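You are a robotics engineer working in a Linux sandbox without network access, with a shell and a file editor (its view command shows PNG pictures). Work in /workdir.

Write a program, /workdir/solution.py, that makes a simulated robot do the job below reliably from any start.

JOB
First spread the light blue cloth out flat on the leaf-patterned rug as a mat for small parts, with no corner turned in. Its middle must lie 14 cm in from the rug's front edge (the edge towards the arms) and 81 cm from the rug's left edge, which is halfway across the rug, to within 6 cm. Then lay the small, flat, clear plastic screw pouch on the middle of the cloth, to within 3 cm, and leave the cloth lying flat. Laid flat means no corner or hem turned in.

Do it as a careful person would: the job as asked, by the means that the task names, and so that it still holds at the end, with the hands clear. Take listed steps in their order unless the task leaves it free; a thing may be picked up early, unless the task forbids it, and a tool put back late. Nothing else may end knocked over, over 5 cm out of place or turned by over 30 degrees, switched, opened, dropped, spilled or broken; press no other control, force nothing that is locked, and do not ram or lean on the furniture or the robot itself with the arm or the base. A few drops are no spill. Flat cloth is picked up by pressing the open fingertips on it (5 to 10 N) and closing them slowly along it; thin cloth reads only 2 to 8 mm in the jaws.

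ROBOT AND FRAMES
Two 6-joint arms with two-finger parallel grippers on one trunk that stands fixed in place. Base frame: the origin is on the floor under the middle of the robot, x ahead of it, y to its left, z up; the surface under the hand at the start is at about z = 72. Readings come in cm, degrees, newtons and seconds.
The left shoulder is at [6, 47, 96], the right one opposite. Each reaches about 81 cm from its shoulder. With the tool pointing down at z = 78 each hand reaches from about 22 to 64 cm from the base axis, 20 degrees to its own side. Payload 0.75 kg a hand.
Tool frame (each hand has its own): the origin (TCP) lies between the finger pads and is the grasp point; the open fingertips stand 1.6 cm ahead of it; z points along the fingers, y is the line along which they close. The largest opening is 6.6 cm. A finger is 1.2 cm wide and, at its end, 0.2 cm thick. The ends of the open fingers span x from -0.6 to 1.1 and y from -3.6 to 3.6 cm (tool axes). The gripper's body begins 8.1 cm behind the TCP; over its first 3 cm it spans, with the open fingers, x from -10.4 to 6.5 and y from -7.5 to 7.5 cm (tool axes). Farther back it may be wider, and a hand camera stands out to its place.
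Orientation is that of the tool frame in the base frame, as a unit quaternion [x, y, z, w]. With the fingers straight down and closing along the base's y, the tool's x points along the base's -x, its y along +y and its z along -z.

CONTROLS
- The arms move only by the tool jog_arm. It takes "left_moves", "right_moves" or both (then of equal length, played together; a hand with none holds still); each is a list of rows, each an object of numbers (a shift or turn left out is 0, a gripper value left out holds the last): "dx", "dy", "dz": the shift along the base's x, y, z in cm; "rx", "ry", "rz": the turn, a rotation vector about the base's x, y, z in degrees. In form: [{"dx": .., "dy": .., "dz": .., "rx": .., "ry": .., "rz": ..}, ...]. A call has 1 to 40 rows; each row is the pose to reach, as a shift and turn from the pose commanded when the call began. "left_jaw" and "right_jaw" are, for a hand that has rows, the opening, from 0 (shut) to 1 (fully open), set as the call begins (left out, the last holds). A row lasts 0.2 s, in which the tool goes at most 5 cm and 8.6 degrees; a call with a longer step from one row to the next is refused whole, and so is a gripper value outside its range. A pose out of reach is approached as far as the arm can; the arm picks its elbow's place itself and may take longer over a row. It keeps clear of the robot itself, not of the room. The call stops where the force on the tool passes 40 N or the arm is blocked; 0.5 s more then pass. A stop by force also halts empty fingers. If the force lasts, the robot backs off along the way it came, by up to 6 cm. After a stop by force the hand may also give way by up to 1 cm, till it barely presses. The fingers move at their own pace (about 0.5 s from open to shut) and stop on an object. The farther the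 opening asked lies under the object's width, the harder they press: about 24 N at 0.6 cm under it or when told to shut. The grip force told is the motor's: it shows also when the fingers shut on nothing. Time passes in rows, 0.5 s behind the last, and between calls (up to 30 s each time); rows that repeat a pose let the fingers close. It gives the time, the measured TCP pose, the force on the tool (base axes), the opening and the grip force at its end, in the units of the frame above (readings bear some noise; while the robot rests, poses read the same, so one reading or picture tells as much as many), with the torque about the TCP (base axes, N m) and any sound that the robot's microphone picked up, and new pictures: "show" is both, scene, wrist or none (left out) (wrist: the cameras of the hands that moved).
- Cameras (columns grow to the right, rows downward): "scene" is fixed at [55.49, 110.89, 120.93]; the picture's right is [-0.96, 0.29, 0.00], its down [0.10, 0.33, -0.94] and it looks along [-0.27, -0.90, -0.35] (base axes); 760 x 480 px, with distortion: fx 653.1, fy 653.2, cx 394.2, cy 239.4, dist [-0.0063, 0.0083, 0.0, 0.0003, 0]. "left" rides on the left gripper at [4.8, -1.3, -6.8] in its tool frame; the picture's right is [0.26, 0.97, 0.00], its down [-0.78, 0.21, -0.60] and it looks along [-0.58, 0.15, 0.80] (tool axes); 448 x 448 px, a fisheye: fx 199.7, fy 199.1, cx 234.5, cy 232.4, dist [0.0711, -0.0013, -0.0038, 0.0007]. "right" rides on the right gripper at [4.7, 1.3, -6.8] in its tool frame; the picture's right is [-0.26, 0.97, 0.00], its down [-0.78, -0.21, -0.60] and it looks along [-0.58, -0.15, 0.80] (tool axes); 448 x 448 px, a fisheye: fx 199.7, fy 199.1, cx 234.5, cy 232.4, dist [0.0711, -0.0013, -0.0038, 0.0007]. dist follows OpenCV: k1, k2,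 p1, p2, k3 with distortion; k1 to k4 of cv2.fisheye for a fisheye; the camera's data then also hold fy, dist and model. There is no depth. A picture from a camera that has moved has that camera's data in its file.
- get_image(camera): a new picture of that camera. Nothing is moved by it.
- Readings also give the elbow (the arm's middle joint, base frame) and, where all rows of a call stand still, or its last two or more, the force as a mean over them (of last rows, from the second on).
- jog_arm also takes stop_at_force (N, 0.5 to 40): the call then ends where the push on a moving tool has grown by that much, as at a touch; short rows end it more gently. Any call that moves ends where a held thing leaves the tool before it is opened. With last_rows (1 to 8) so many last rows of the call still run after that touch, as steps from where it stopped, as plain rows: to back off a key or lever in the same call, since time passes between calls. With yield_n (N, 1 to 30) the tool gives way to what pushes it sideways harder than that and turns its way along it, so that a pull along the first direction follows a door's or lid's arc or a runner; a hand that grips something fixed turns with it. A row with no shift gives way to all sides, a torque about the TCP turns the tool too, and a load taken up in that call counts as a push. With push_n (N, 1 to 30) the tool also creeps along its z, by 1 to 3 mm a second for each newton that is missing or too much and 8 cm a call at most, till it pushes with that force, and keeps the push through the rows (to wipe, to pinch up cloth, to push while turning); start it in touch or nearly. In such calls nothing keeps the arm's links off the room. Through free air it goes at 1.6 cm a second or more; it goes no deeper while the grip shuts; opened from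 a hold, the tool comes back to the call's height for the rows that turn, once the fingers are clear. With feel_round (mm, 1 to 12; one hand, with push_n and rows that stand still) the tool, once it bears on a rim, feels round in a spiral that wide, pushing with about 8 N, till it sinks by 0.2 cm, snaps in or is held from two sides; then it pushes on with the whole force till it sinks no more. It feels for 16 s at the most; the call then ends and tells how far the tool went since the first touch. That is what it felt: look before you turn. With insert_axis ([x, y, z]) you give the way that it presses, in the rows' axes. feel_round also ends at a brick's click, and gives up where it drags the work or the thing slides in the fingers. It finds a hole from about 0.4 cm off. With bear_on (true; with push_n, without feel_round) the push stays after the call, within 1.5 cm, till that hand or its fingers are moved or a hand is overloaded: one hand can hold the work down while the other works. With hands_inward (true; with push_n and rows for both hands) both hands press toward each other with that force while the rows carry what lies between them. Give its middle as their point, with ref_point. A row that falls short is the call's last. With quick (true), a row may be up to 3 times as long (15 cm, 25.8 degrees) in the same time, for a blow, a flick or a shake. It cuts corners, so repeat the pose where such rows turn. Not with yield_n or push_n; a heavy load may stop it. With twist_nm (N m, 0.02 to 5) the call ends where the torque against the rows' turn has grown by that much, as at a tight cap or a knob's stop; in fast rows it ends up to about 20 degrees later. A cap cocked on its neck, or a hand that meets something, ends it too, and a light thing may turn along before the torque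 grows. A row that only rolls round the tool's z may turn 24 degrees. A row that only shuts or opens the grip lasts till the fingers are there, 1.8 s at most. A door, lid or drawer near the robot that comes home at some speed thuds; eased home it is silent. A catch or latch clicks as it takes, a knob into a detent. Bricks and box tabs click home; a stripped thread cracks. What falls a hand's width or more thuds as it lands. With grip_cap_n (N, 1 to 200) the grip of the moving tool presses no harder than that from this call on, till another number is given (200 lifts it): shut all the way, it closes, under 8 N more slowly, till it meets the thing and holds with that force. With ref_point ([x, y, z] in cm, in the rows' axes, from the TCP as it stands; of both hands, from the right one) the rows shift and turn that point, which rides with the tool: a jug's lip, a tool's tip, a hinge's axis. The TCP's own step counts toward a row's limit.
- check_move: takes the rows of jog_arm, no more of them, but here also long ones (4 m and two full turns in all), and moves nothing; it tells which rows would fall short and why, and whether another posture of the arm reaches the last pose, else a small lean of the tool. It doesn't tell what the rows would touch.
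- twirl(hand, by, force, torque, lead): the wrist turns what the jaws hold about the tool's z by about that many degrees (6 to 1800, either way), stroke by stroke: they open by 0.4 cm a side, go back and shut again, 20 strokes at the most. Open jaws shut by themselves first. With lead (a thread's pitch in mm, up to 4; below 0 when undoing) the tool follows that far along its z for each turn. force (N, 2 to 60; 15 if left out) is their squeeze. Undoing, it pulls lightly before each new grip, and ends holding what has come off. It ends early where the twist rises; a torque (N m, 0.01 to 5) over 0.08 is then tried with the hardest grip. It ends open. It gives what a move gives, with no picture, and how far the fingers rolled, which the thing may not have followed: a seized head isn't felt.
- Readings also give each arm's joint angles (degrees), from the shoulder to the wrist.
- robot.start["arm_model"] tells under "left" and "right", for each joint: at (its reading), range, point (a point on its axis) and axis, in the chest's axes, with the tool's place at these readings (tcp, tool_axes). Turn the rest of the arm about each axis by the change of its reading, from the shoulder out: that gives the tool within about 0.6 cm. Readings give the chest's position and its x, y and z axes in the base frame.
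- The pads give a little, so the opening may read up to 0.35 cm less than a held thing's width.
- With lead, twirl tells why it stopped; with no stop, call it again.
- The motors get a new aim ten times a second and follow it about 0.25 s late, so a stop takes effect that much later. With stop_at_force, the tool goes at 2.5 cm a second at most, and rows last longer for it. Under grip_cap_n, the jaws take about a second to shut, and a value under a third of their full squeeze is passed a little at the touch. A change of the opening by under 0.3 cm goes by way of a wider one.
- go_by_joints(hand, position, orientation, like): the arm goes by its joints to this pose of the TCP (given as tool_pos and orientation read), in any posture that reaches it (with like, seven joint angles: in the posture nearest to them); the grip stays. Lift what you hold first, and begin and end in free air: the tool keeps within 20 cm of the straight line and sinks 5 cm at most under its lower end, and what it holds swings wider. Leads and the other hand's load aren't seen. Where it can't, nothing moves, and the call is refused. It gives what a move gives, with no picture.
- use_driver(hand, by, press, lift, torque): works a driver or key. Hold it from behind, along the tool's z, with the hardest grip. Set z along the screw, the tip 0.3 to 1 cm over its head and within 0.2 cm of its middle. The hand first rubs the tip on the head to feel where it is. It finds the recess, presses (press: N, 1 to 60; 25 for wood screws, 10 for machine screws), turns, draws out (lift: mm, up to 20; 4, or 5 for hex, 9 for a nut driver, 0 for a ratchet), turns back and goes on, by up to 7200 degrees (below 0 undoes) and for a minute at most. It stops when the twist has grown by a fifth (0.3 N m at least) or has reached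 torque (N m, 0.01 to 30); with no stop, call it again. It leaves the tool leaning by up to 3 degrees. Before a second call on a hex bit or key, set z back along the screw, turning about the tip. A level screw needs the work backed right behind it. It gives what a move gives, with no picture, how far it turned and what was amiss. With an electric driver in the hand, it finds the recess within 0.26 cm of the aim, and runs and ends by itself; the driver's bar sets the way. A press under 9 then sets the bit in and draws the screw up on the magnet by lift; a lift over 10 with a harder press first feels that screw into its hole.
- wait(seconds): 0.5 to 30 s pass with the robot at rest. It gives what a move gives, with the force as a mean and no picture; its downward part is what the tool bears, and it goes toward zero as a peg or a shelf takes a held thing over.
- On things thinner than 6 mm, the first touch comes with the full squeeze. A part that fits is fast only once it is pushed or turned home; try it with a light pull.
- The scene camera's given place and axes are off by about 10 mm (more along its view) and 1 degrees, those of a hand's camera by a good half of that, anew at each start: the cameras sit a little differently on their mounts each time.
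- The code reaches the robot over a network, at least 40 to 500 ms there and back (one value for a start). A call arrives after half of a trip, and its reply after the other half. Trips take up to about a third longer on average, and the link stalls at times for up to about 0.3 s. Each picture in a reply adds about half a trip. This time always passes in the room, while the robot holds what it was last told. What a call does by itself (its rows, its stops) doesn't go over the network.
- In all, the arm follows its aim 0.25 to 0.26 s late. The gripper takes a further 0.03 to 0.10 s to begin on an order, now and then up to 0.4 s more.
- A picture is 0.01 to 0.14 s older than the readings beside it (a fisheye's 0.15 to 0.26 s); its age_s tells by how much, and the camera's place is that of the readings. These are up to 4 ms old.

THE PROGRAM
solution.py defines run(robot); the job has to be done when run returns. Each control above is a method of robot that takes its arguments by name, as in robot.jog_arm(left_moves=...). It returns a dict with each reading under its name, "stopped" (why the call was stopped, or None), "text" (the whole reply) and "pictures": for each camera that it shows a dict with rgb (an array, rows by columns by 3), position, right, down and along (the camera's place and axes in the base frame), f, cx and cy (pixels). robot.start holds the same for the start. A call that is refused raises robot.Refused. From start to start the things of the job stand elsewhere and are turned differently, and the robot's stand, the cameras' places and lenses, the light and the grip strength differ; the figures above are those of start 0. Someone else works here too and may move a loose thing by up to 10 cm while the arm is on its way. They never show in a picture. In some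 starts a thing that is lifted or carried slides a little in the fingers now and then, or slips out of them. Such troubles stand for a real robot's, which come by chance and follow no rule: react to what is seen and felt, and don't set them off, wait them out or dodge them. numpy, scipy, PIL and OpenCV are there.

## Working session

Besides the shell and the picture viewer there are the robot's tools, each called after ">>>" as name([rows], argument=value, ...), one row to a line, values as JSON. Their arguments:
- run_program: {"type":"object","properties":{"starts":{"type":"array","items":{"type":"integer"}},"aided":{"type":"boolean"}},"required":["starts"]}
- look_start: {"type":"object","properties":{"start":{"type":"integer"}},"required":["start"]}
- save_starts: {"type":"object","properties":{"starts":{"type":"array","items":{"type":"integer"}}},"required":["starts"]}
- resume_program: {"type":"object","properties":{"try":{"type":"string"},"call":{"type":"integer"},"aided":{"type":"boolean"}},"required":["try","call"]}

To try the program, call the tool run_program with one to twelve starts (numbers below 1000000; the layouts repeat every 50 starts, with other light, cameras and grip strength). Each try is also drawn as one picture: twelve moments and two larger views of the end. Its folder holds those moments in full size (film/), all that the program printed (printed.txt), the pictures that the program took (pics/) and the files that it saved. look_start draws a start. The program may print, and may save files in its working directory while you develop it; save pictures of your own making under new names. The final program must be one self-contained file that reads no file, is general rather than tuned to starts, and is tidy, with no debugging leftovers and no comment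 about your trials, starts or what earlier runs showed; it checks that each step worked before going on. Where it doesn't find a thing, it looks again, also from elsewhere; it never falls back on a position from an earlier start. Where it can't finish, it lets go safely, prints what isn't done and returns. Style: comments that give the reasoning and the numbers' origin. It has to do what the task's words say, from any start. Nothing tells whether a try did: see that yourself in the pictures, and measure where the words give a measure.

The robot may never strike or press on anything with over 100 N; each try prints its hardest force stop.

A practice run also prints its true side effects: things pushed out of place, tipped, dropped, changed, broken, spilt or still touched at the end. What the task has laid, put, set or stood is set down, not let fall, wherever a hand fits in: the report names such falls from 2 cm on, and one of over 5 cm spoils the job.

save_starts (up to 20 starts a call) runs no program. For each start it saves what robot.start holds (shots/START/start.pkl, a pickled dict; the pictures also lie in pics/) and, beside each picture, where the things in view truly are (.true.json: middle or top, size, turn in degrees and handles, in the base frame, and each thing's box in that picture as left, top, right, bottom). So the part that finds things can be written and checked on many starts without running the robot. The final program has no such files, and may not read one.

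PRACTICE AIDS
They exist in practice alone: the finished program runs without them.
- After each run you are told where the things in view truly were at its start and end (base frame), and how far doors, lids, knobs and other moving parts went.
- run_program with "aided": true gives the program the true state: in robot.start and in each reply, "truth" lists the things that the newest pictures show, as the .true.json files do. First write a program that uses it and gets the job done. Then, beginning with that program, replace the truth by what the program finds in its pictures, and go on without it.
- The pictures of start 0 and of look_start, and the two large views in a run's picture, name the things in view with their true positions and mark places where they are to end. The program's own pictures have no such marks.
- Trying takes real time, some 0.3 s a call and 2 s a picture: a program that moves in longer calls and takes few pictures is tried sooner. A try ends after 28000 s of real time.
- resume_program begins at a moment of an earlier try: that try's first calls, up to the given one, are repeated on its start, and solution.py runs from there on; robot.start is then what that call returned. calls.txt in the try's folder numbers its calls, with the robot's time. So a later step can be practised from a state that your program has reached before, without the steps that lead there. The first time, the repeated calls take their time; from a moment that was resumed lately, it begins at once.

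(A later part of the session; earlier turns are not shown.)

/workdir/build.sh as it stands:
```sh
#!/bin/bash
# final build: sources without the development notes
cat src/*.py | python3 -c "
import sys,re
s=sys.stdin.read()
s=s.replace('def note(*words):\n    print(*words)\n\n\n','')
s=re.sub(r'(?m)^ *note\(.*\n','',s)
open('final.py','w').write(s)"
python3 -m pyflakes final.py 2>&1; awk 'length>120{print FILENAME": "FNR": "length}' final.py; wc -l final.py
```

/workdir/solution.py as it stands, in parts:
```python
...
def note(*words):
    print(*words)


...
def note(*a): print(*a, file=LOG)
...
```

```bash
cd /workdir && for r in 015_start12 023_start1 024_start18 026_start17 029_start18 009_start24; do echo == $r; grep -v "^    t=\|TEXT" runs/$r/log.txt | grep -n "TRUE cloth\|^[a-zA-Z]" | cut -c1-75 | awk '{k=$0; sub(/^[0-9]+: *shot [0-9]+ /,"",k); if(k!=p) print; p=k}' | head -9; done
```

```text
== 015_start12
1:    shot 0 TRUE cloth [62.2, -39.4, 72.6] top 73.7 sides [14.5 14.3 10.8 
2:SEEN True [ 62.15 -40.04] 191.9 [14.12 14.36 10.9  14.53]
3:C before (20.7,-44.1,0.5) (14.1,-31.6,0.8) (3.4,-33.5,0.5) (6.5,-47.8,0.6
4:    shot 1 TRUE cloth [61.7, -39.8, 72.6] top 73.6 sides [14.5 14.6 11.1 
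5:C 0 (20.1,-44.7,0.7) (13.5,-31.9,1.3) (2.7,-34.1,0.5) (6.0,-48.3,0.5) top
6:    shot 2 TRUE cloth [60.4, -41.0, 72.7] top 74.5 sides [14.5 14.2 11.5 
7:C 1 (18.7,-45.9,0.6) (12.6,-33.3,1.6) (1.2,-35.4,0.5) (4.6,-49.6,0.5) top
8:    shot 3 TRUE cloth [59.0, -42.4, 72.7] top 74.5 sides [14.5 14.4 12.3 
9:C 2 (17.3,-47.3,0.7) (11.8,-34.2,0.5) (-0.3,-36.9,0.5) (3.1,-51.1,0.5) to
== 023_start1
1:    shot 0 TRUE cloth [65.5, -29.7, 72.5] top 73.2 sides [14.3 14.4 14.7 
2:SEEN [ 65.79 -32.03] 224 0.2 [0.83 0.82 0.92 0.22]
3:    shot 1 TRUE cloth [68.7, -32.5, 72.5] top 72.8 sides [14.6 14.7 14.7 
4:SEEN [ 68.87 -34.96] 225 0.1 [0.82 0.7  1.01 0.25]
== 024_start18
1:    shot 0 TRUE cloth [61.2, -29.6, 72.6] top 73.7 sides [14.1 14.2 10.9 
2:SEEN [ 62.82 -35.1 ] 198 3.9 [0.76 0.62 3.77 0.31]
3:    shot 1 TRUE cloth [57.4, -29.9, 72.7] top 74.1 sides [14.4 14.3 12.4 
4:SEEN [ 58.62 -35.55] 202 2.8 [0.62 0.62 2.56 0.33]
5:pull False [ 62.15 -27.15] 1.3 13 [ 73.28 -26.88] [67.2  28.86] [14.46 14
6:    shot 2 TRUE cloth [69.3, -26.7, 72.6] top 73.7 sides [14.3 14.4 11.8 
8:SEEN [ 70.76 -31.84] 204 2.9 [1.25 0.31 2.97 0.35]
9:    shot 4 TRUE cloth [65.7, -27.0, 72.6] top 73.8 sides [14.5 14.4 13.4 
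10:SEEN [ 67.56 -32.38] 220 1.5 [0.87 0.48 1.79 0.3 ]
== 026_start17
1:    shot 0 TRUE cloth [60.8, -33.8, 72.8] top 73.8 sides [16.5 14.5 14.7 
2:SEEN [ 62.08 -33.71] 156 9.4 [7.16 0.43 1.05 0.34]
3:    shot 1 TRUE cloth [58.0, -31.3, 72.7] top 73.8 sides [10.7 14.6 14.6 
4:SEEN [ 59.44 -31.15] 159 8.8 [6.62 0.23 1.06 0.52]
5:pull False [ 66.98 -39.33] 0.2 7 [ 69.71 -42.22] [-47.33 -46.03] [11.74 1
6:    shot 2 TRUE cloth [62.2, -34.9, 72.7] top 73.8 sides [10.9 14.7 14.6 
7:SEEN [ 63.51 -34.83] 161 9.0 [6.76 0.53 1.1  0.47]
8:    shot 3 TRUE cloth [59.6, -32.0, 72.7] top 73.8 sides [10.8 14.7 14.6 
9:SEEN [ 61.11 -31.9 ] 160 8.9 [6.52 0.47 1.04 0.47]
== 029_start18
1:    shot 0 TRUE cloth [61.2, -29.6, 72.6] top 73.7 sides [14.1 14.2 10.9 
2:SEEN [ 60.26 -28.74] 186 3.6 [0.86 0.44 2.77 0.31]
3:    shot 1 TRUE cloth [59.1, -34.2, 72.6] top 73.7 sides [14.3 13.9 12.8 
4:SEEN [ 58.3  -33.27] 198 2.1 [0.9  0.4  1.64 0.24]
5:    shot 2 TRUE cloth [59.1, -34.2, 72.6] top 73.7 sides [14.3 13.9 12.8 
9:SEEN [ 58.32 -33.27] 198 2.2 [0.89 0.45 1.58 0.35]
10:    shot 6 TRUE cloth [58.7, -34.0, 72.7] top 74.2 sides [14.2 14.1 10.8
11:SEEN [ 57.88 -33.33] 185 3.9 [0.86 0.48 3.19 0.36]
12:    shot 7 TRUE cloth [59.3, -30.6, 72.6] top 73.6 sides [13.9 14.2 11.9
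== 009_start24
1:VARIANT (2.5, 2.5, 5.5, 1, -0.5)
2:      TRUE cloth [32.2, -28.2, 72.1] top 72.2 sides [14.6 14.7 14.7 14.7]
4:rough 44.18651317731737 [ 31.99 -28.44]
5:      TRUE cloth [32.2, -28.2, 72.1] top 72.2 sides [14.6 14.7 14.7 14.7]
7:      TRUE cloth [32.2, -28.2, 72.1] top 72.2 sides [14.6 14.7 14.7 14.7]
9:      TRUE cloth [32.2, -28.2, 72.1] top 72.2 sides [14.6 14.7 14.7 14.7]
11:      TRUE cloth [32.2, -28.2, 72.1] top 72.2 sides [14.6 14.7 14.7 14.7
13:      TRUE cloth [32.2, -28.2, 72.1] top 72.2 sides [14.6 14.7 14.7 14.7
15:      TRUE cloth [32.2, -28.2, 72.1] top 72.2 sides [14.6 14.7 14.7 14.7
```

```bash
cd /workdir && ./build.sh 2>/dev/null | tail -1; cp final.py solution.py; grep -c "note(\|truth\|pickle" solution.py; python3 -c "import solution"; md5sum solution.py
```

```text
1247 final.py
0
6a7fd1f4951e4d5c8787653a18d2b2ee  solution.py
```

>>> run_program(starts=[40,41,42,43,44,45,46,47,48,49], aided=false)

```text
start 40: the program ran to its end; ended at 210 s after 133 calls; force stops 0; side effects: none; picture: runs/035_start40/film.png
truly, at the start (base frame, cm): microfibre cloth middle [32.2, -28.2, 72.1]; rug front top [56.0, -27.0, 72.4], turned -90.0 degrees; screw bag middle [29.2, -48.9, 72.2], turned 76.0 degrees; alcohol pad middle [34.0, 30.0, 73.4], turned -90.0 degrees; dropper cap middle [64.3, 8.8, 78.9], turned 0.0 degrees; blue brush middle [22.0, 31.3, 72.3], turned -82.0 degrees; plastic spudger middle [26.0, 31.0, 72.2], turned -94.0 degrees; oil bottle middle [64.3, 8.8, 75.5], turned 0.0 degrees; computer mouse middle [60.4, -70.9, 74.1], turned -94.0 degrees; memory module middle [79.4, -43.5, 91.6], turned -88.0 degrees
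truly, at the end (base frame, cm): microfibre cloth middle [57.7, -40.0, 72.5]; rug front top [56.0, -27.0, 72.4], turned -90.0 degrees; screw bag middle [57.2, -40.1, 72.8], turned 6.0 degrees; alcohol pad middle [34.0, 30.0, 73.4], turned -90.0 degrees; plastic spudger middle [26.0, 31.0, 72.2], turned -94.0 degrees; blue brush middle [22.0, 31.3, 72.3], turned -82.0 degrees; star pillow middle [51.3, 54.5, 75.5]; computer mouse middle [60.4, -70.9, 74.1], turned -94.0 degrees
truly, parts that move: laptop lid turns from 0 (shut) to 130 (open) degrees: -0 at the start, -0 to -0 on the way, -0 at the end; fan rotor turns from 0 (shut) to 360 (open) degrees: -0 at the start, -0 to -0 on the way, -0 at the end; near controller right stick turns from -22 (shut) to 22 (open) degrees: -0 at the start, -0 to -0 on the way, -0 at the end; near controller left stick turns from -22 (shut) to 22 (open) degrees: -0 at the start, -0 to -0 on the way, -0 at the end
Done: the cloth lies flat on the rug, with the pouch on its middle.

start 41: the program ran to its end; ended at 246 s after 149 calls; force stops 0; side effects: none; picture: runs/035_start41/film.png
truly, at the start (base frame, cm): microfibre cloth middle [42.1, -28.2, 72.1]; rug front top [66.0, -27.0, 72.4], turned -90.0 degrees; screw bag middle [34.0, -54.5, 72.2], turned -53.0 degrees; alcohol pad middle [44.0, 30.0, 73.4], turned -90.0 degrees; blue brush middle [32.0, 31.3, 72.3], turned -82.0 degrees; plastic spudger middle [36.0, 31.0, 72.2], turned -94.0 degrees; dropper cap middle [74.3, 8.8, 78.9], turned 0.0 degrees
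truly, at the end (base frame, cm): microfibre cloth middle [67.7, -39.9, 72.5]; rug front top [66.0, -27.0, 72.4], turned -90.0 degrees; screw bag middle [67.7, -39.8, 72.8], turned 7.0 degrees; blue brush middle [32.0, 31.3, 72.3], turned -82.0 degrees; plastic spudger middle [36.0, 31.0, 72.2], turned -94.0 degrees; alcohol pad middle [44.0, 30.0, 73.4], turned -90.0 degrees
truly, parts that move: near controller right stick turns from -22 (shut) to 22 (open) degrees: -0 at the start, -0 to -0 on the way, -0 at the end; near controller left stick turns from -22 (shut) to 22 (open) degrees: -0 at the start, -0 to -0 on the way, -0 at the end; laptop lid turns from 0 (shut) to 130 (open) degrees: -0 at the start, -0 to -0 on the way, -0 at the end; fan rotor turns from 0 (shut) to 360 (open) degrees: -0 at the start, -0 to -0 on the way, -0 at the end
Done: the cloth lies flat on the rug, with the pouch on its middle.

start 42: the program ran to its end; ended at 252 s after 141 calls; force stops 0; side effects: none; picture: runs/035_start42/film.png
truly, at the start (base frame, cm): microfibre cloth middle [42.2, -28.2, 72.1]; rug front top [66.0, -27.0, 72.4], turned -90.0 degrees; screw bag middle [41.0, -54.6, 72.2], turned 91.0 degrees; alcohol pad middle [44.0, 30.0, 73.4], turned -90.0 degrees; blue brush middle [32.0, 31.3, 72.3], turned -82.0 degrees; plastic spudger middle [36.0, 31.0, 72.2], turned -94.0 degrees; dropper cap middle [74.3, 8.8, 78.9], turned 0.0 degrees
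truly, at the end (base frame, cm): microfibre cloth middle [67.7, -40.1, 72.5]; rug front top [66.0, -27.0, 72.4], turned -90.0 degrees; screw bag middle [68.1, -40.0, 72.8], turned -173.0 degrees; blue brush middle [32.0, 31.3, 72.3], turned -82.0 degrees; plastic spudger middle [36.0, 31.0, 72.2], turned -94.0 degrees; alcohol pad middle [44.0, 30.0, 73.4], turned -90.0 degrees
truly, parts that move: near controller right stick turns from -22 (shut) to 22 (open) degrees: -0 at the start, -0 to -0 on the way, -0 at the end; near controller left stick turns from -22 (shut) to 22 (open) degrees: -0 at the start, -0 to -0 on the way, -0 at the end; laptop lid turns from 0 (shut) to 130 (open) degrees: -0 at the start, -0 to -0 on the way, -0 at the end; fan rotor turns from 0 (shut) to 360 (open) degrees: -0 at the start, -0 to -0 on the way, -0 at the end
Done: the cloth lies flat on the rug, with the pouch on its middle.

start 43: the program ran to its end; ended at 223 s after 135 calls; force stops 0; side effects: none; picture: runs/035_start43/film.png
truly, at the start (base frame, cm): microfibre cloth middle [37.2, -23.2, 72.1]; rug front top [61.0, -22.0, 72.4], turned -90.0 degrees; screw bag middle [33.3, -65.3, 72.2], turned -101.0 degrees
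truly, at the end (base frame, cm): microfibre cloth middle [62.5, -35.9, 72.5]; rug front top [61.0, -22.0, 72.4], turned -90.0 degrees; screw bag middle [62.5, -35.6, 72.8], turned 14.0 degrees; alcohol pad middle [39.0, 35.0, 73.4], turned -90.0 degrees; plastic spudger middle [31.0, 36.0, 72.2], turned -94.0 degrees; blue brush middle [27.0, 36.3, 72.3], turned -82.0 degrees; computer mouse middle [65.4, -65.9, 74.1], turned -94.0 degrees; star pillow middle [56.3, 59.5, 75.5]
truly, parts that move: laptop lid turns from 0 (shut) to 130 (open) degrees: -0 at the start, -0 to -0 on the way, -0 at the end; near controller right stick turns from -22 (shut) to 22 (open) degrees: -0 at the start, -0 to -0 on the way, -0 at the end; near controller left stick turns from -22 (shut) to 22 (open) degrees: -0 at the start, -0 to -0 on the way, -0 at the end; lower case fan turns from 0 (shut) to 360 (open) degrees: 0 at the start, 0 to 0 on the way, 0 at the end
Done: the cloth lies flat on the rug, with the pouch on its middle.

start 44: the program ran to its end; ended at 237 s after 138 calls; force stops 0; side effects: none; picture: runs/035_start44/film.png
truly, at the start (base frame, cm): microfibre cloth middle [42.2, -28.2, 72.1]; rug front top [66.0, -27.0, 72.4], turned -90.0 degrees; screw bag middle [39.6, -69.1, 72.2], turned -112.0 degrees; blue brush middle [32.0, 31.3, 72.3], turned -82.0 degrees; plastic spudger middle [36.0, 31.0, 72.2], turned -94.0 degrees; alcohol pad middle [44.0, 30.0, 73.4], turned -90.0 degrees
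truly, at the end (base frame, cm): microfibre cloth middle [68.5, -38.4, 72.5]; rug front top [66.0, -27.0, 72.4], turned -90.0 degrees; screw bag middle [68.6, -38.6, 72.8], turned 6.0 degrees; blue brush middle [32.0, 31.3, 72.3], turned -82.0 degrees; plastic spudger middle [36.0, 31.0, 72.2], turned -94.0 degrees; alcohol pad middle [44.0, 30.0, 73.4], turned -90.0 degrees
truly, parts that move: near controller right stick turns from -22 (shut) to 22 (open) degrees: -0 at the start, -0 to -0 on the way, -0 at the end; near controller left stick turns from -22 (shut) to 22 (open) degrees: -0 at the start, -0 to -0 on the way, -0 at the end; laptop lid turns from 0 (shut) to 130 (open) degrees: -0 at the start, -0 to -0 on the way, -0 at the end; fan rotor turns from 0 (shut) to 360 (open) degrees: -0 at the start, -0 to -0 on the way, -0 at the end
Done: the cloth lies flat on the rug, with the pouch on its middle.

start 45: the program ran to its end; ended at 261 s after 126 calls; force stops 0; side effects: none; picture: runs/035_start45/film.png
truly, at the start (base frame, cm): microfibre cloth middle [37.1, -28.2, 72.1]; rug front top [61.0, -27.0, 72.4], turned -90.0 degrees; screw bag middle [45.1, -62.6, 72.2], turned -67.0 degrees; blue brush middle [27.0, 31.3, 72.3], turned -82.0 degrees; alcohol pad middle [39.0, 30.0, 73.4], turned -90.0 degrees; plastic spudger middle [31.0, 31.0, 72.2], turned -94.0 degrees; dropper cap middle [69.3, 8.8, 78.9], turned 0.0 degrees; oil bottle middle [69.3, 8.8, 75.5], turned 0.0 degrees
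truly, at the end (base frame, cm): microfibre cloth middle [62.0, -40.6, 72.5]; rug front top [61.0, -27.0, 72.4], turned -90.0 degrees; screw bag middle [61.8, -40.4, 72.8], turned 7.0 degrees; alcohol pad middle [39.0, 30.0, 73.4], turned -90.0 degrees; plastic spudger middle [31.0, 31.0, 72.2], turned -94.0 degrees; blue brush middle [27.0, 31.3, 72.3], turned -82.0 degrees; star pillow middle [56.3, 54.5, 75.5]
truly, parts that move: laptop lid turns from 0 (shut) to 130 (open) degrees: -0 at the start, -0 to -0 on the way, -0 at the end; near controller right stick turns from -22 (shut) to 22 (open) degrees: -0 at the start, -0 to -0 on the way, -0 at the end; near controller left stick turns from -22 (shut) to 22 (open) degrees: -0 at the start, -0 to -0 on the way, -0 at the end; fan rotor turns from 0 (shut) to 360 (open) degrees: -0 at the start, -0 to -0 on the way, -0 at the end
Done: the cloth lies flat on the rug, with the pouch on its middle.

start 46: the program ran to its end; ended at 223 s after 127 calls; force stops 0; side effects: none; picture: runs/035_start46/film.png
truly, at the start (base frame, cm): microfibre cloth middle [37.2, -23.2, 72.1]; rug front top [61.0, -22.0, 72.4], turned -90.0 degrees; screw bag middle [40.0, -45.9, 72.2], turned 173.0 degrees; alcohol pad middle [39.0, 35.0, 73.4], turned -90.0 degrees; blue brush middle [27.0, 36.3, 72.3], turned -82.0 degrees; plastic spudger middle [31.0, 36.0, 72.2], turned -94.0 degrees; dropper cap middle [69.3, 13.8, 78.9], turned 0.0 degrees; oil bottle middle [69.3, 13.8, 75.5], turned 0.0 degrees
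truly, at the end (base frame, cm): microfibre cloth middle [62.5, -35.9, 72.5]; rug front top [61.0, -22.0, 72.4], turned -90.0 degrees; screw bag middle [62.2, -35.9, 72.8], turned -167.0 degrees; alcohol pad middle [39.0, 35.0, 73.4], turned -90.0 degrees; plastic spudger middle [31.0, 36.0, 72.2], turned -94.0 degrees; blue brush middle [27.0, 36.3, 72.3], turned -82.0 degrees; computer mouse middle [65.4, -65.9, 74.1], turned -94.0 degrees; star pillow middle [56.3, 59.5, 75.5]
truly, parts that move: laptop lid turns from 0 (shut) to 130 (open) degrees: -0 at the start, -0 to -0 on the way, -0 at the end; near controller right stick turns from -22 (shut) to 22 (open) degrees: -0 at the start, -0 to -0 on the way, -0 at the end; near controller left stick turns from -22 (shut) to 22 (open) degrees: -0 at the start, -0 to -0 on the way, -0 at the end; fan rotor turns from 0 (shut) to 360 (open) degrees: -0 at the start, -0 to -0 on the way, -0 at the end
Done: the cloth lies flat on the rug, with the pouch on its middle.

start 47: the program ran to its end; ended at 223 s after 137 calls; force stops 0; side effects: none; picture: runs/035_start47/film.png
truly, at the start (base frame, cm): microfibre cloth middle [37.2, -28.2, 72.1]; rug front top [61.0, -27.0, 72.4], turned -90.0 degrees; screw bag middle [35.3, -52.0, 72.2], turned -118.0 degrees; blue brush middle [27.0, 31.3, 72.3], turned -82.0 degrees; alcohol pad middle [39.0, 30.0, 73.4], turned -90.0 degrees; plastic spudger middle [31.0, 31.0, 72.2], turned -94.0 degrees; dropper cap middle [69.3, 8.8, 78.9], turned 0.0 degrees
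truly, at the end (base frame, cm): microfibre cloth middle [62.6, -40.3, 72.5]; rug front top [61.0, -27.0, 72.4], turned -90.0 degrees; screw bag middle [62.4, -40.4, 72.8], turned -171.0 degrees; alcohol pad middle [39.0, 30.0, 73.4], turned -90.0 degrees; plastic spudger middle [31.0, 31.0, 72.2], turned -94.0 degrees; blue brush middle [27.0, 31.3, 72.3], turned -82.0 degrees; star pillow middle [56.3, 54.5, 75.5]
truly, parts that move: laptop lid turns from 0 (shut) to 130 (open) degrees: -0 at the start, -0 to -0 on the way, -0 at the end; board power button slides from 0 (shut) to 1 (open) mm: -0 at the start, -0 to -0 on the way, -0 at the end; near controller right stick turns from -22 (shut) to 22 (open) degrees: -0 at the start, -0 to -0 on the way, -0 at the end; near controller left stick turns from -22 (shut) to 22 (open) degrees: -0 at the start, -0 to -0 on the way, -0 at the end; right fan screw turns from 0 (shut) to 1800 (open) degrees: -0 at the start, -0 to -0 on the way, -0 at the end; fan rotor turns from 0 (shut) to 360 (open) degrees: -0 at the start, -0 to -0 on the way, -0 at the end
Done: the cloth lies flat on the rug, with the pouch on its middle.

start 48: the program ran to its end; ended at 221 s after 134 calls; force stops 0; side effects: none; picture: runs/035_start48/film.png
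truly, at the start (base frame, cm): microfibre cloth middle [42.2, -28.2, 72.1]; rug front top [66.0, -27.0, 72.4], turned -90.0 degrees; screw bag middle [29.6, -62.8, 72.2], turned 108.0 degrees; blue brush middle [32.0, 31.3, 72.3], turned -82.0 degrees; plastic spudger middle [36.0, 31.0, 72.2], turned -94.0 degrees; alcohol pad middle [44.0, 30.0, 73.4], turned -90.0 degrees
truly, at the end (base frame, cm): microfibre cloth middle [66.3, -38.6, 72.5]; rug front top [66.0, -27.0, 72.4], turned -90.0 degrees; screw bag middle [66.1, -38.5, 72.8], turned -168.0 degrees; blue brush middle [32.0, 31.3, 72.3], turned -82.0 degrees; plastic spudger middle [36.0, 31.0, 72.2], turned -94.0 degrees; alcohol pad middle [44.0, 30.0, 73.4], turned -90.0 degrees
truly, parts that move: near controller right stick turns from -22 (shut) to 22 (open) degrees: -0 at the start, -0 to -0 on the way, -0 at the end; near controller left stick turns from -22 (shut) to 22 (open) degrees: -0 at the start, -0 to -0 on the way, -0 at the end; laptop lid turns from 0 (shut) to 130 (open) degrees: -0 at the start, -0 to -0 on the way, -0 at the end; fan rotor turns from 0 (shut) to 360 (open) degrees: -0 at the start, -0 to -0 on the way, -0 at the end
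Done: the cloth lies flat on the rug, with the pouch on its middle.

start 49: the program ran to its end; ended at 245 s after 139 calls; force stops 0; side effects: none; picture: runs/035_start49/film.png
truly, at the start (base frame, cm): microfibre cloth middle [42.2, -28.2, 72.1]; rug front top [66.0, -27.0, 72.4], turned -90.0 degrees; screw bag middle [46.5, -54.4, 72.2], turned 37.0 degrees
truly, at the end (base frame, cm): microfibre cloth middle [67.6, -40.3, 72.5]; rug front top [66.0, -27.0, 72.4], turned -90.0 degrees; screw bag middle [67.2, -40.3, 72.8], turned 6.0 degrees; blue brush middle [32.0, 31.3, 72.3], turned -82.0 degrees; plastic spudger middle [36.0, 31.0, 72.2], turned -94.0 degrees; alcohol pad middle [44.0, 30.0, 73.4], turned -90.0 degrees
truly, parts that move: near controller right stick turns from -22 (shut) to 22 (open) degrees: -0 at the start, -0 to -0 on the way, -0 at the end; laptop lid turns from 0 (shut) to 130 (open) degrees: -0 at the start, -0 to -0 on the way, -0 at the end; near controller left stick turns from -22 (shut) to 22 (open) degrees: -0 at the start, -0 to -0 on the way, -0 at the end; fan rotor turns from 0 (shut) to 360 (open) degrees: -0 at the start, -0 to -0 on the way, -0 at the end
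Done: the cloth lies flat on the rug, with the pouch on its middle.
```

```bash
cd /workdir && python3 - <<'E'
import numpy as np,glob,cv2,re
R={40:((32.2,-28.2),(57.7,-40.0),(57.2,-40.1)),41:((42.1,-28.2),(67.7,-39.9),(67.7,-39.8)),42:((42.2,-28.2),(67.7,-40.1),(68.1,-40.0)),
43:((37.2,-23.2),(62.5,-35.9),(62.5,-35.6)),44:((42.2,-28.2),(68.5,-38.4),(68.6,-38.6)),45:((37.1,-28.2),(62.0,-40.6),(61.8,-40.4)),
46:((37.2,-23.2),(62.5,-35.9),(62.2,-35.9)),47:((37.2,-28.2),(62.6,-40.3),(62.4,-40.4)),48:((42.2,-28.2),(66.3,-38.6),(66.1,-38.5)),49:((42.2,-28.2),(67.6,-40.3),(67.2,-40.3))}
ims=[]
for s,(a,c,b) in R.items():
    a,c,b=map(np.array,(a,c,b)); d=f'runs/035_start{s}'
    calls=[l.split()[-1] for l in open(d+'/calls.txt') if l.strip()]
    seq=''.join('P' if x=='get_image' else 'G' if x=='go_by_joints' else '.' for x in calls)
    print(s,'cloth miss %.1f'%np.linalg.norm(c-a-(26.5,-12.1)),'pouch off %.1f'%np.linalg.norm(b-c),seq[18:])
    im=cv2.imread(sorted(glob.glob(d+'/pics/*right.png'))[-2])[40:260,110:330]
    im=np.clip(cv2.resize(im,(380,380),interpolation=cv2.INTER_CUBIC)*1.4,0,255).astype(np.uint8)
    cv2.putText(im,str(s),(5,22),0,0.8,(0,255,255),2); ims.append(im)
cv2.imwrite('/tmp/ends.png',np.vstack([np.hstack(ims[:5]),np.hstack(ims[5:])]))
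E
```

```text
40 cloth miss 1.0 pouch off 0.5 P.P...........G....P.P........P.......P.P.P.P.P.P...........P............P.P.P..........P......P............P.P.P..
41 cloth miss 1.0 pouch off 0.1 P.P...............P.P.P.........P.......P.P.P.P.P..........P.............P................P.P.P........P.......P............P.P.P..
42 cloth miss 1.0 pouch off 0.4 P.P..............P.P.......P.......P.P.P.P.P..........P............P................P.P.P......P.......P............P.P.P..
43 cloth miss 1.3 pouch off 0.3 P.P..............P.P.P........P.......P.P.P.P.P.P..........P.............P.P.P.........P........P.............P.P.P..
44 cloth miss 1.9 pouch off 0.2 P.P............P.P.P.......P.......P.P.P.P.P..........P...........P...............P.P.P.....P.......P............P.P.P..
45 cloth miss 1.6 pouch off 0.3 P.P..............P.P.P.......P.......P.P.P.P.P.P.........P............P.P.P.....P.......P............P.P.P..
46 cloth miss 1.3 pouch off 0.3 P.P..............P.P.P.......P.......P.P.P.P.P.P..........P............P.P.P.......P.....P............P.P.P..
47 cloth miss 1.1 pouch off 0.2 P.P.................P.P.P.........P.......P.P.P.P.P.P..........P............P.P.P..........P.......P............P.P.P..
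48 cloth miss 2.9 pouch off 0.2 P.P.............P.P.P..........P.......P.P.P.P.P.P..........P.............P.P.P.........P.......P............P.P.P..
49 cloth miss 1.1 pouch off 0.4 P.P...............P.P......P.......P.P.P.P.P.........P...........P...............P.P.P........P......P............P.P.P..
```

View /tmp/ends.png

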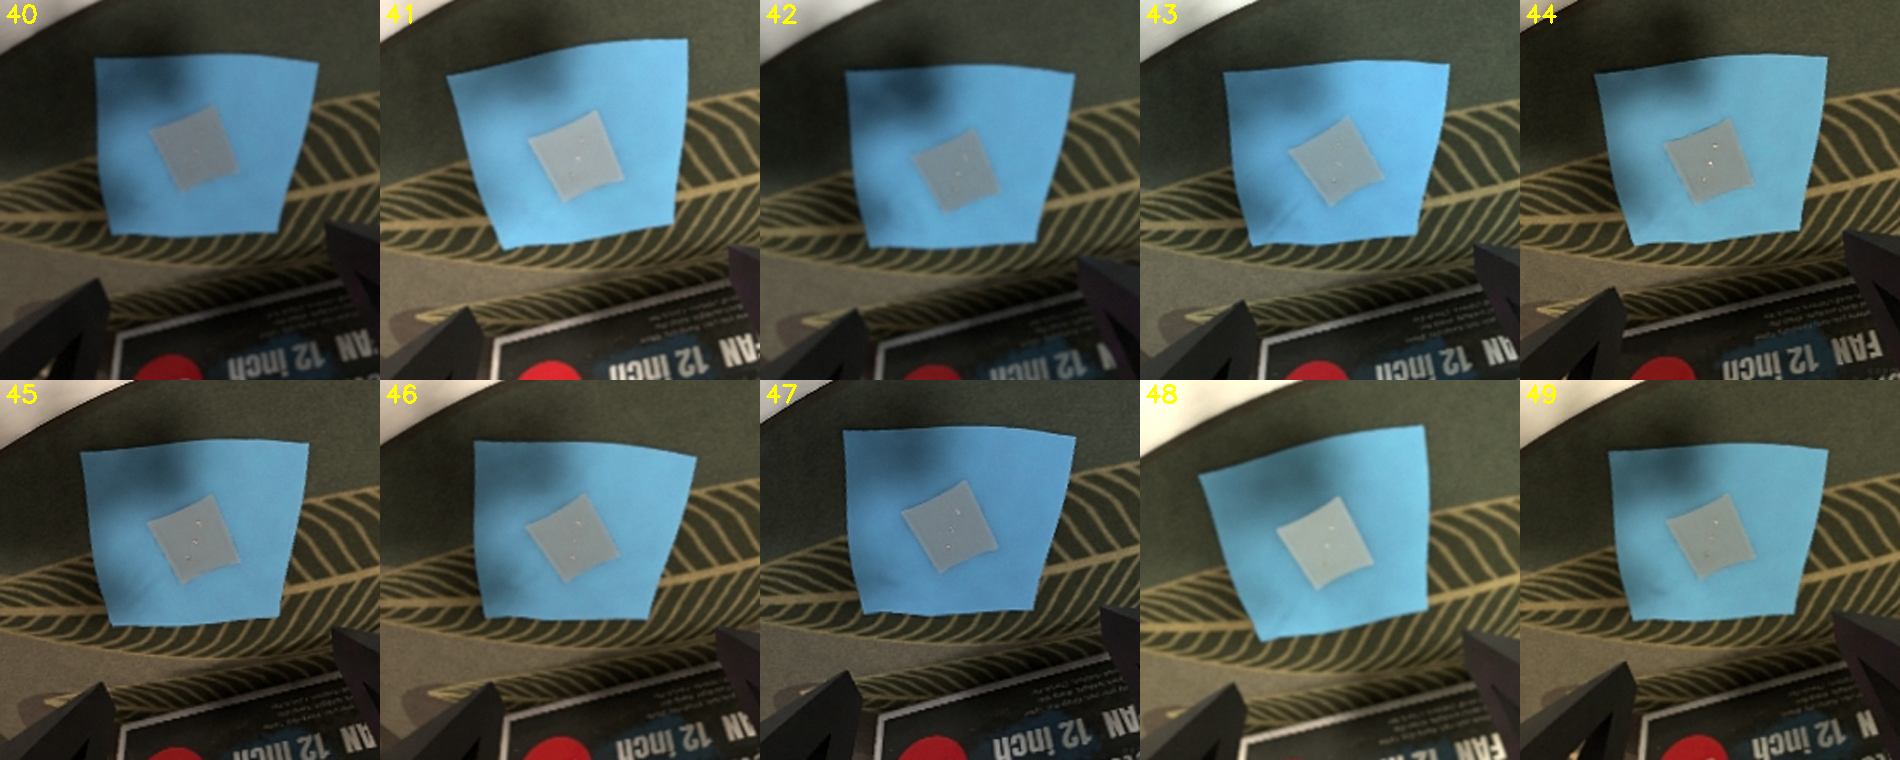

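View /workdir/runs/035_start48/film.png

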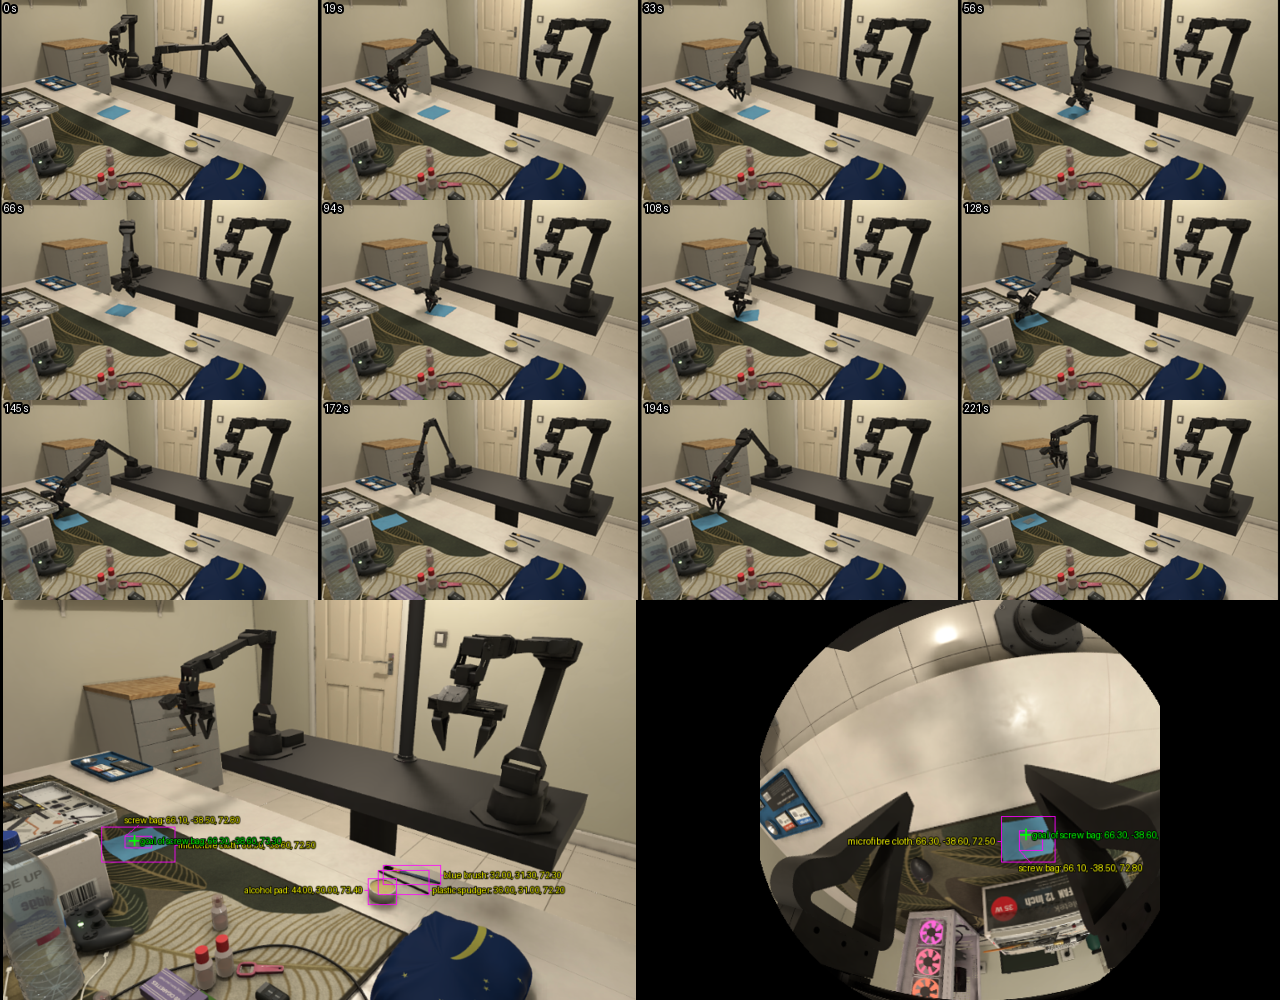

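```bash
cd /workdir && md5sum solution.py runs/035_start40/solution.py; echo "cloth lost:"; grep -l "lost the cloth" runs/*/log.txt; echo "pouch slips:"; grep -c "left the tool" runs/{022,030,031,033,034}*/log.txt | grep -v ":0"; grep -n "go_by_joints" runs/035*/calls.txt
```

```text
6a7fd1f4951e4d5c8787653a18d2b2ee  solution.py
6a7fd1f4951e4d5c8787653a18d2b2ee  runs/035_start40/solution.py
cloth lost:
runs/010_start13/log.txt
runs/010_start5/log.txt
runs/017_start1/log.txt
pouch slips:
runs/022_start9/log.txt:1
runs/030_start14/log.txt:1
runs/031_start25/log.txt:1
runs/033_start87/log.txt:1
runs/034_start151/log.txt:1
runs/034_start174/log.txt:1
runs/035_start40/calls.txt:33:33 62.1 s go_by_joints
```

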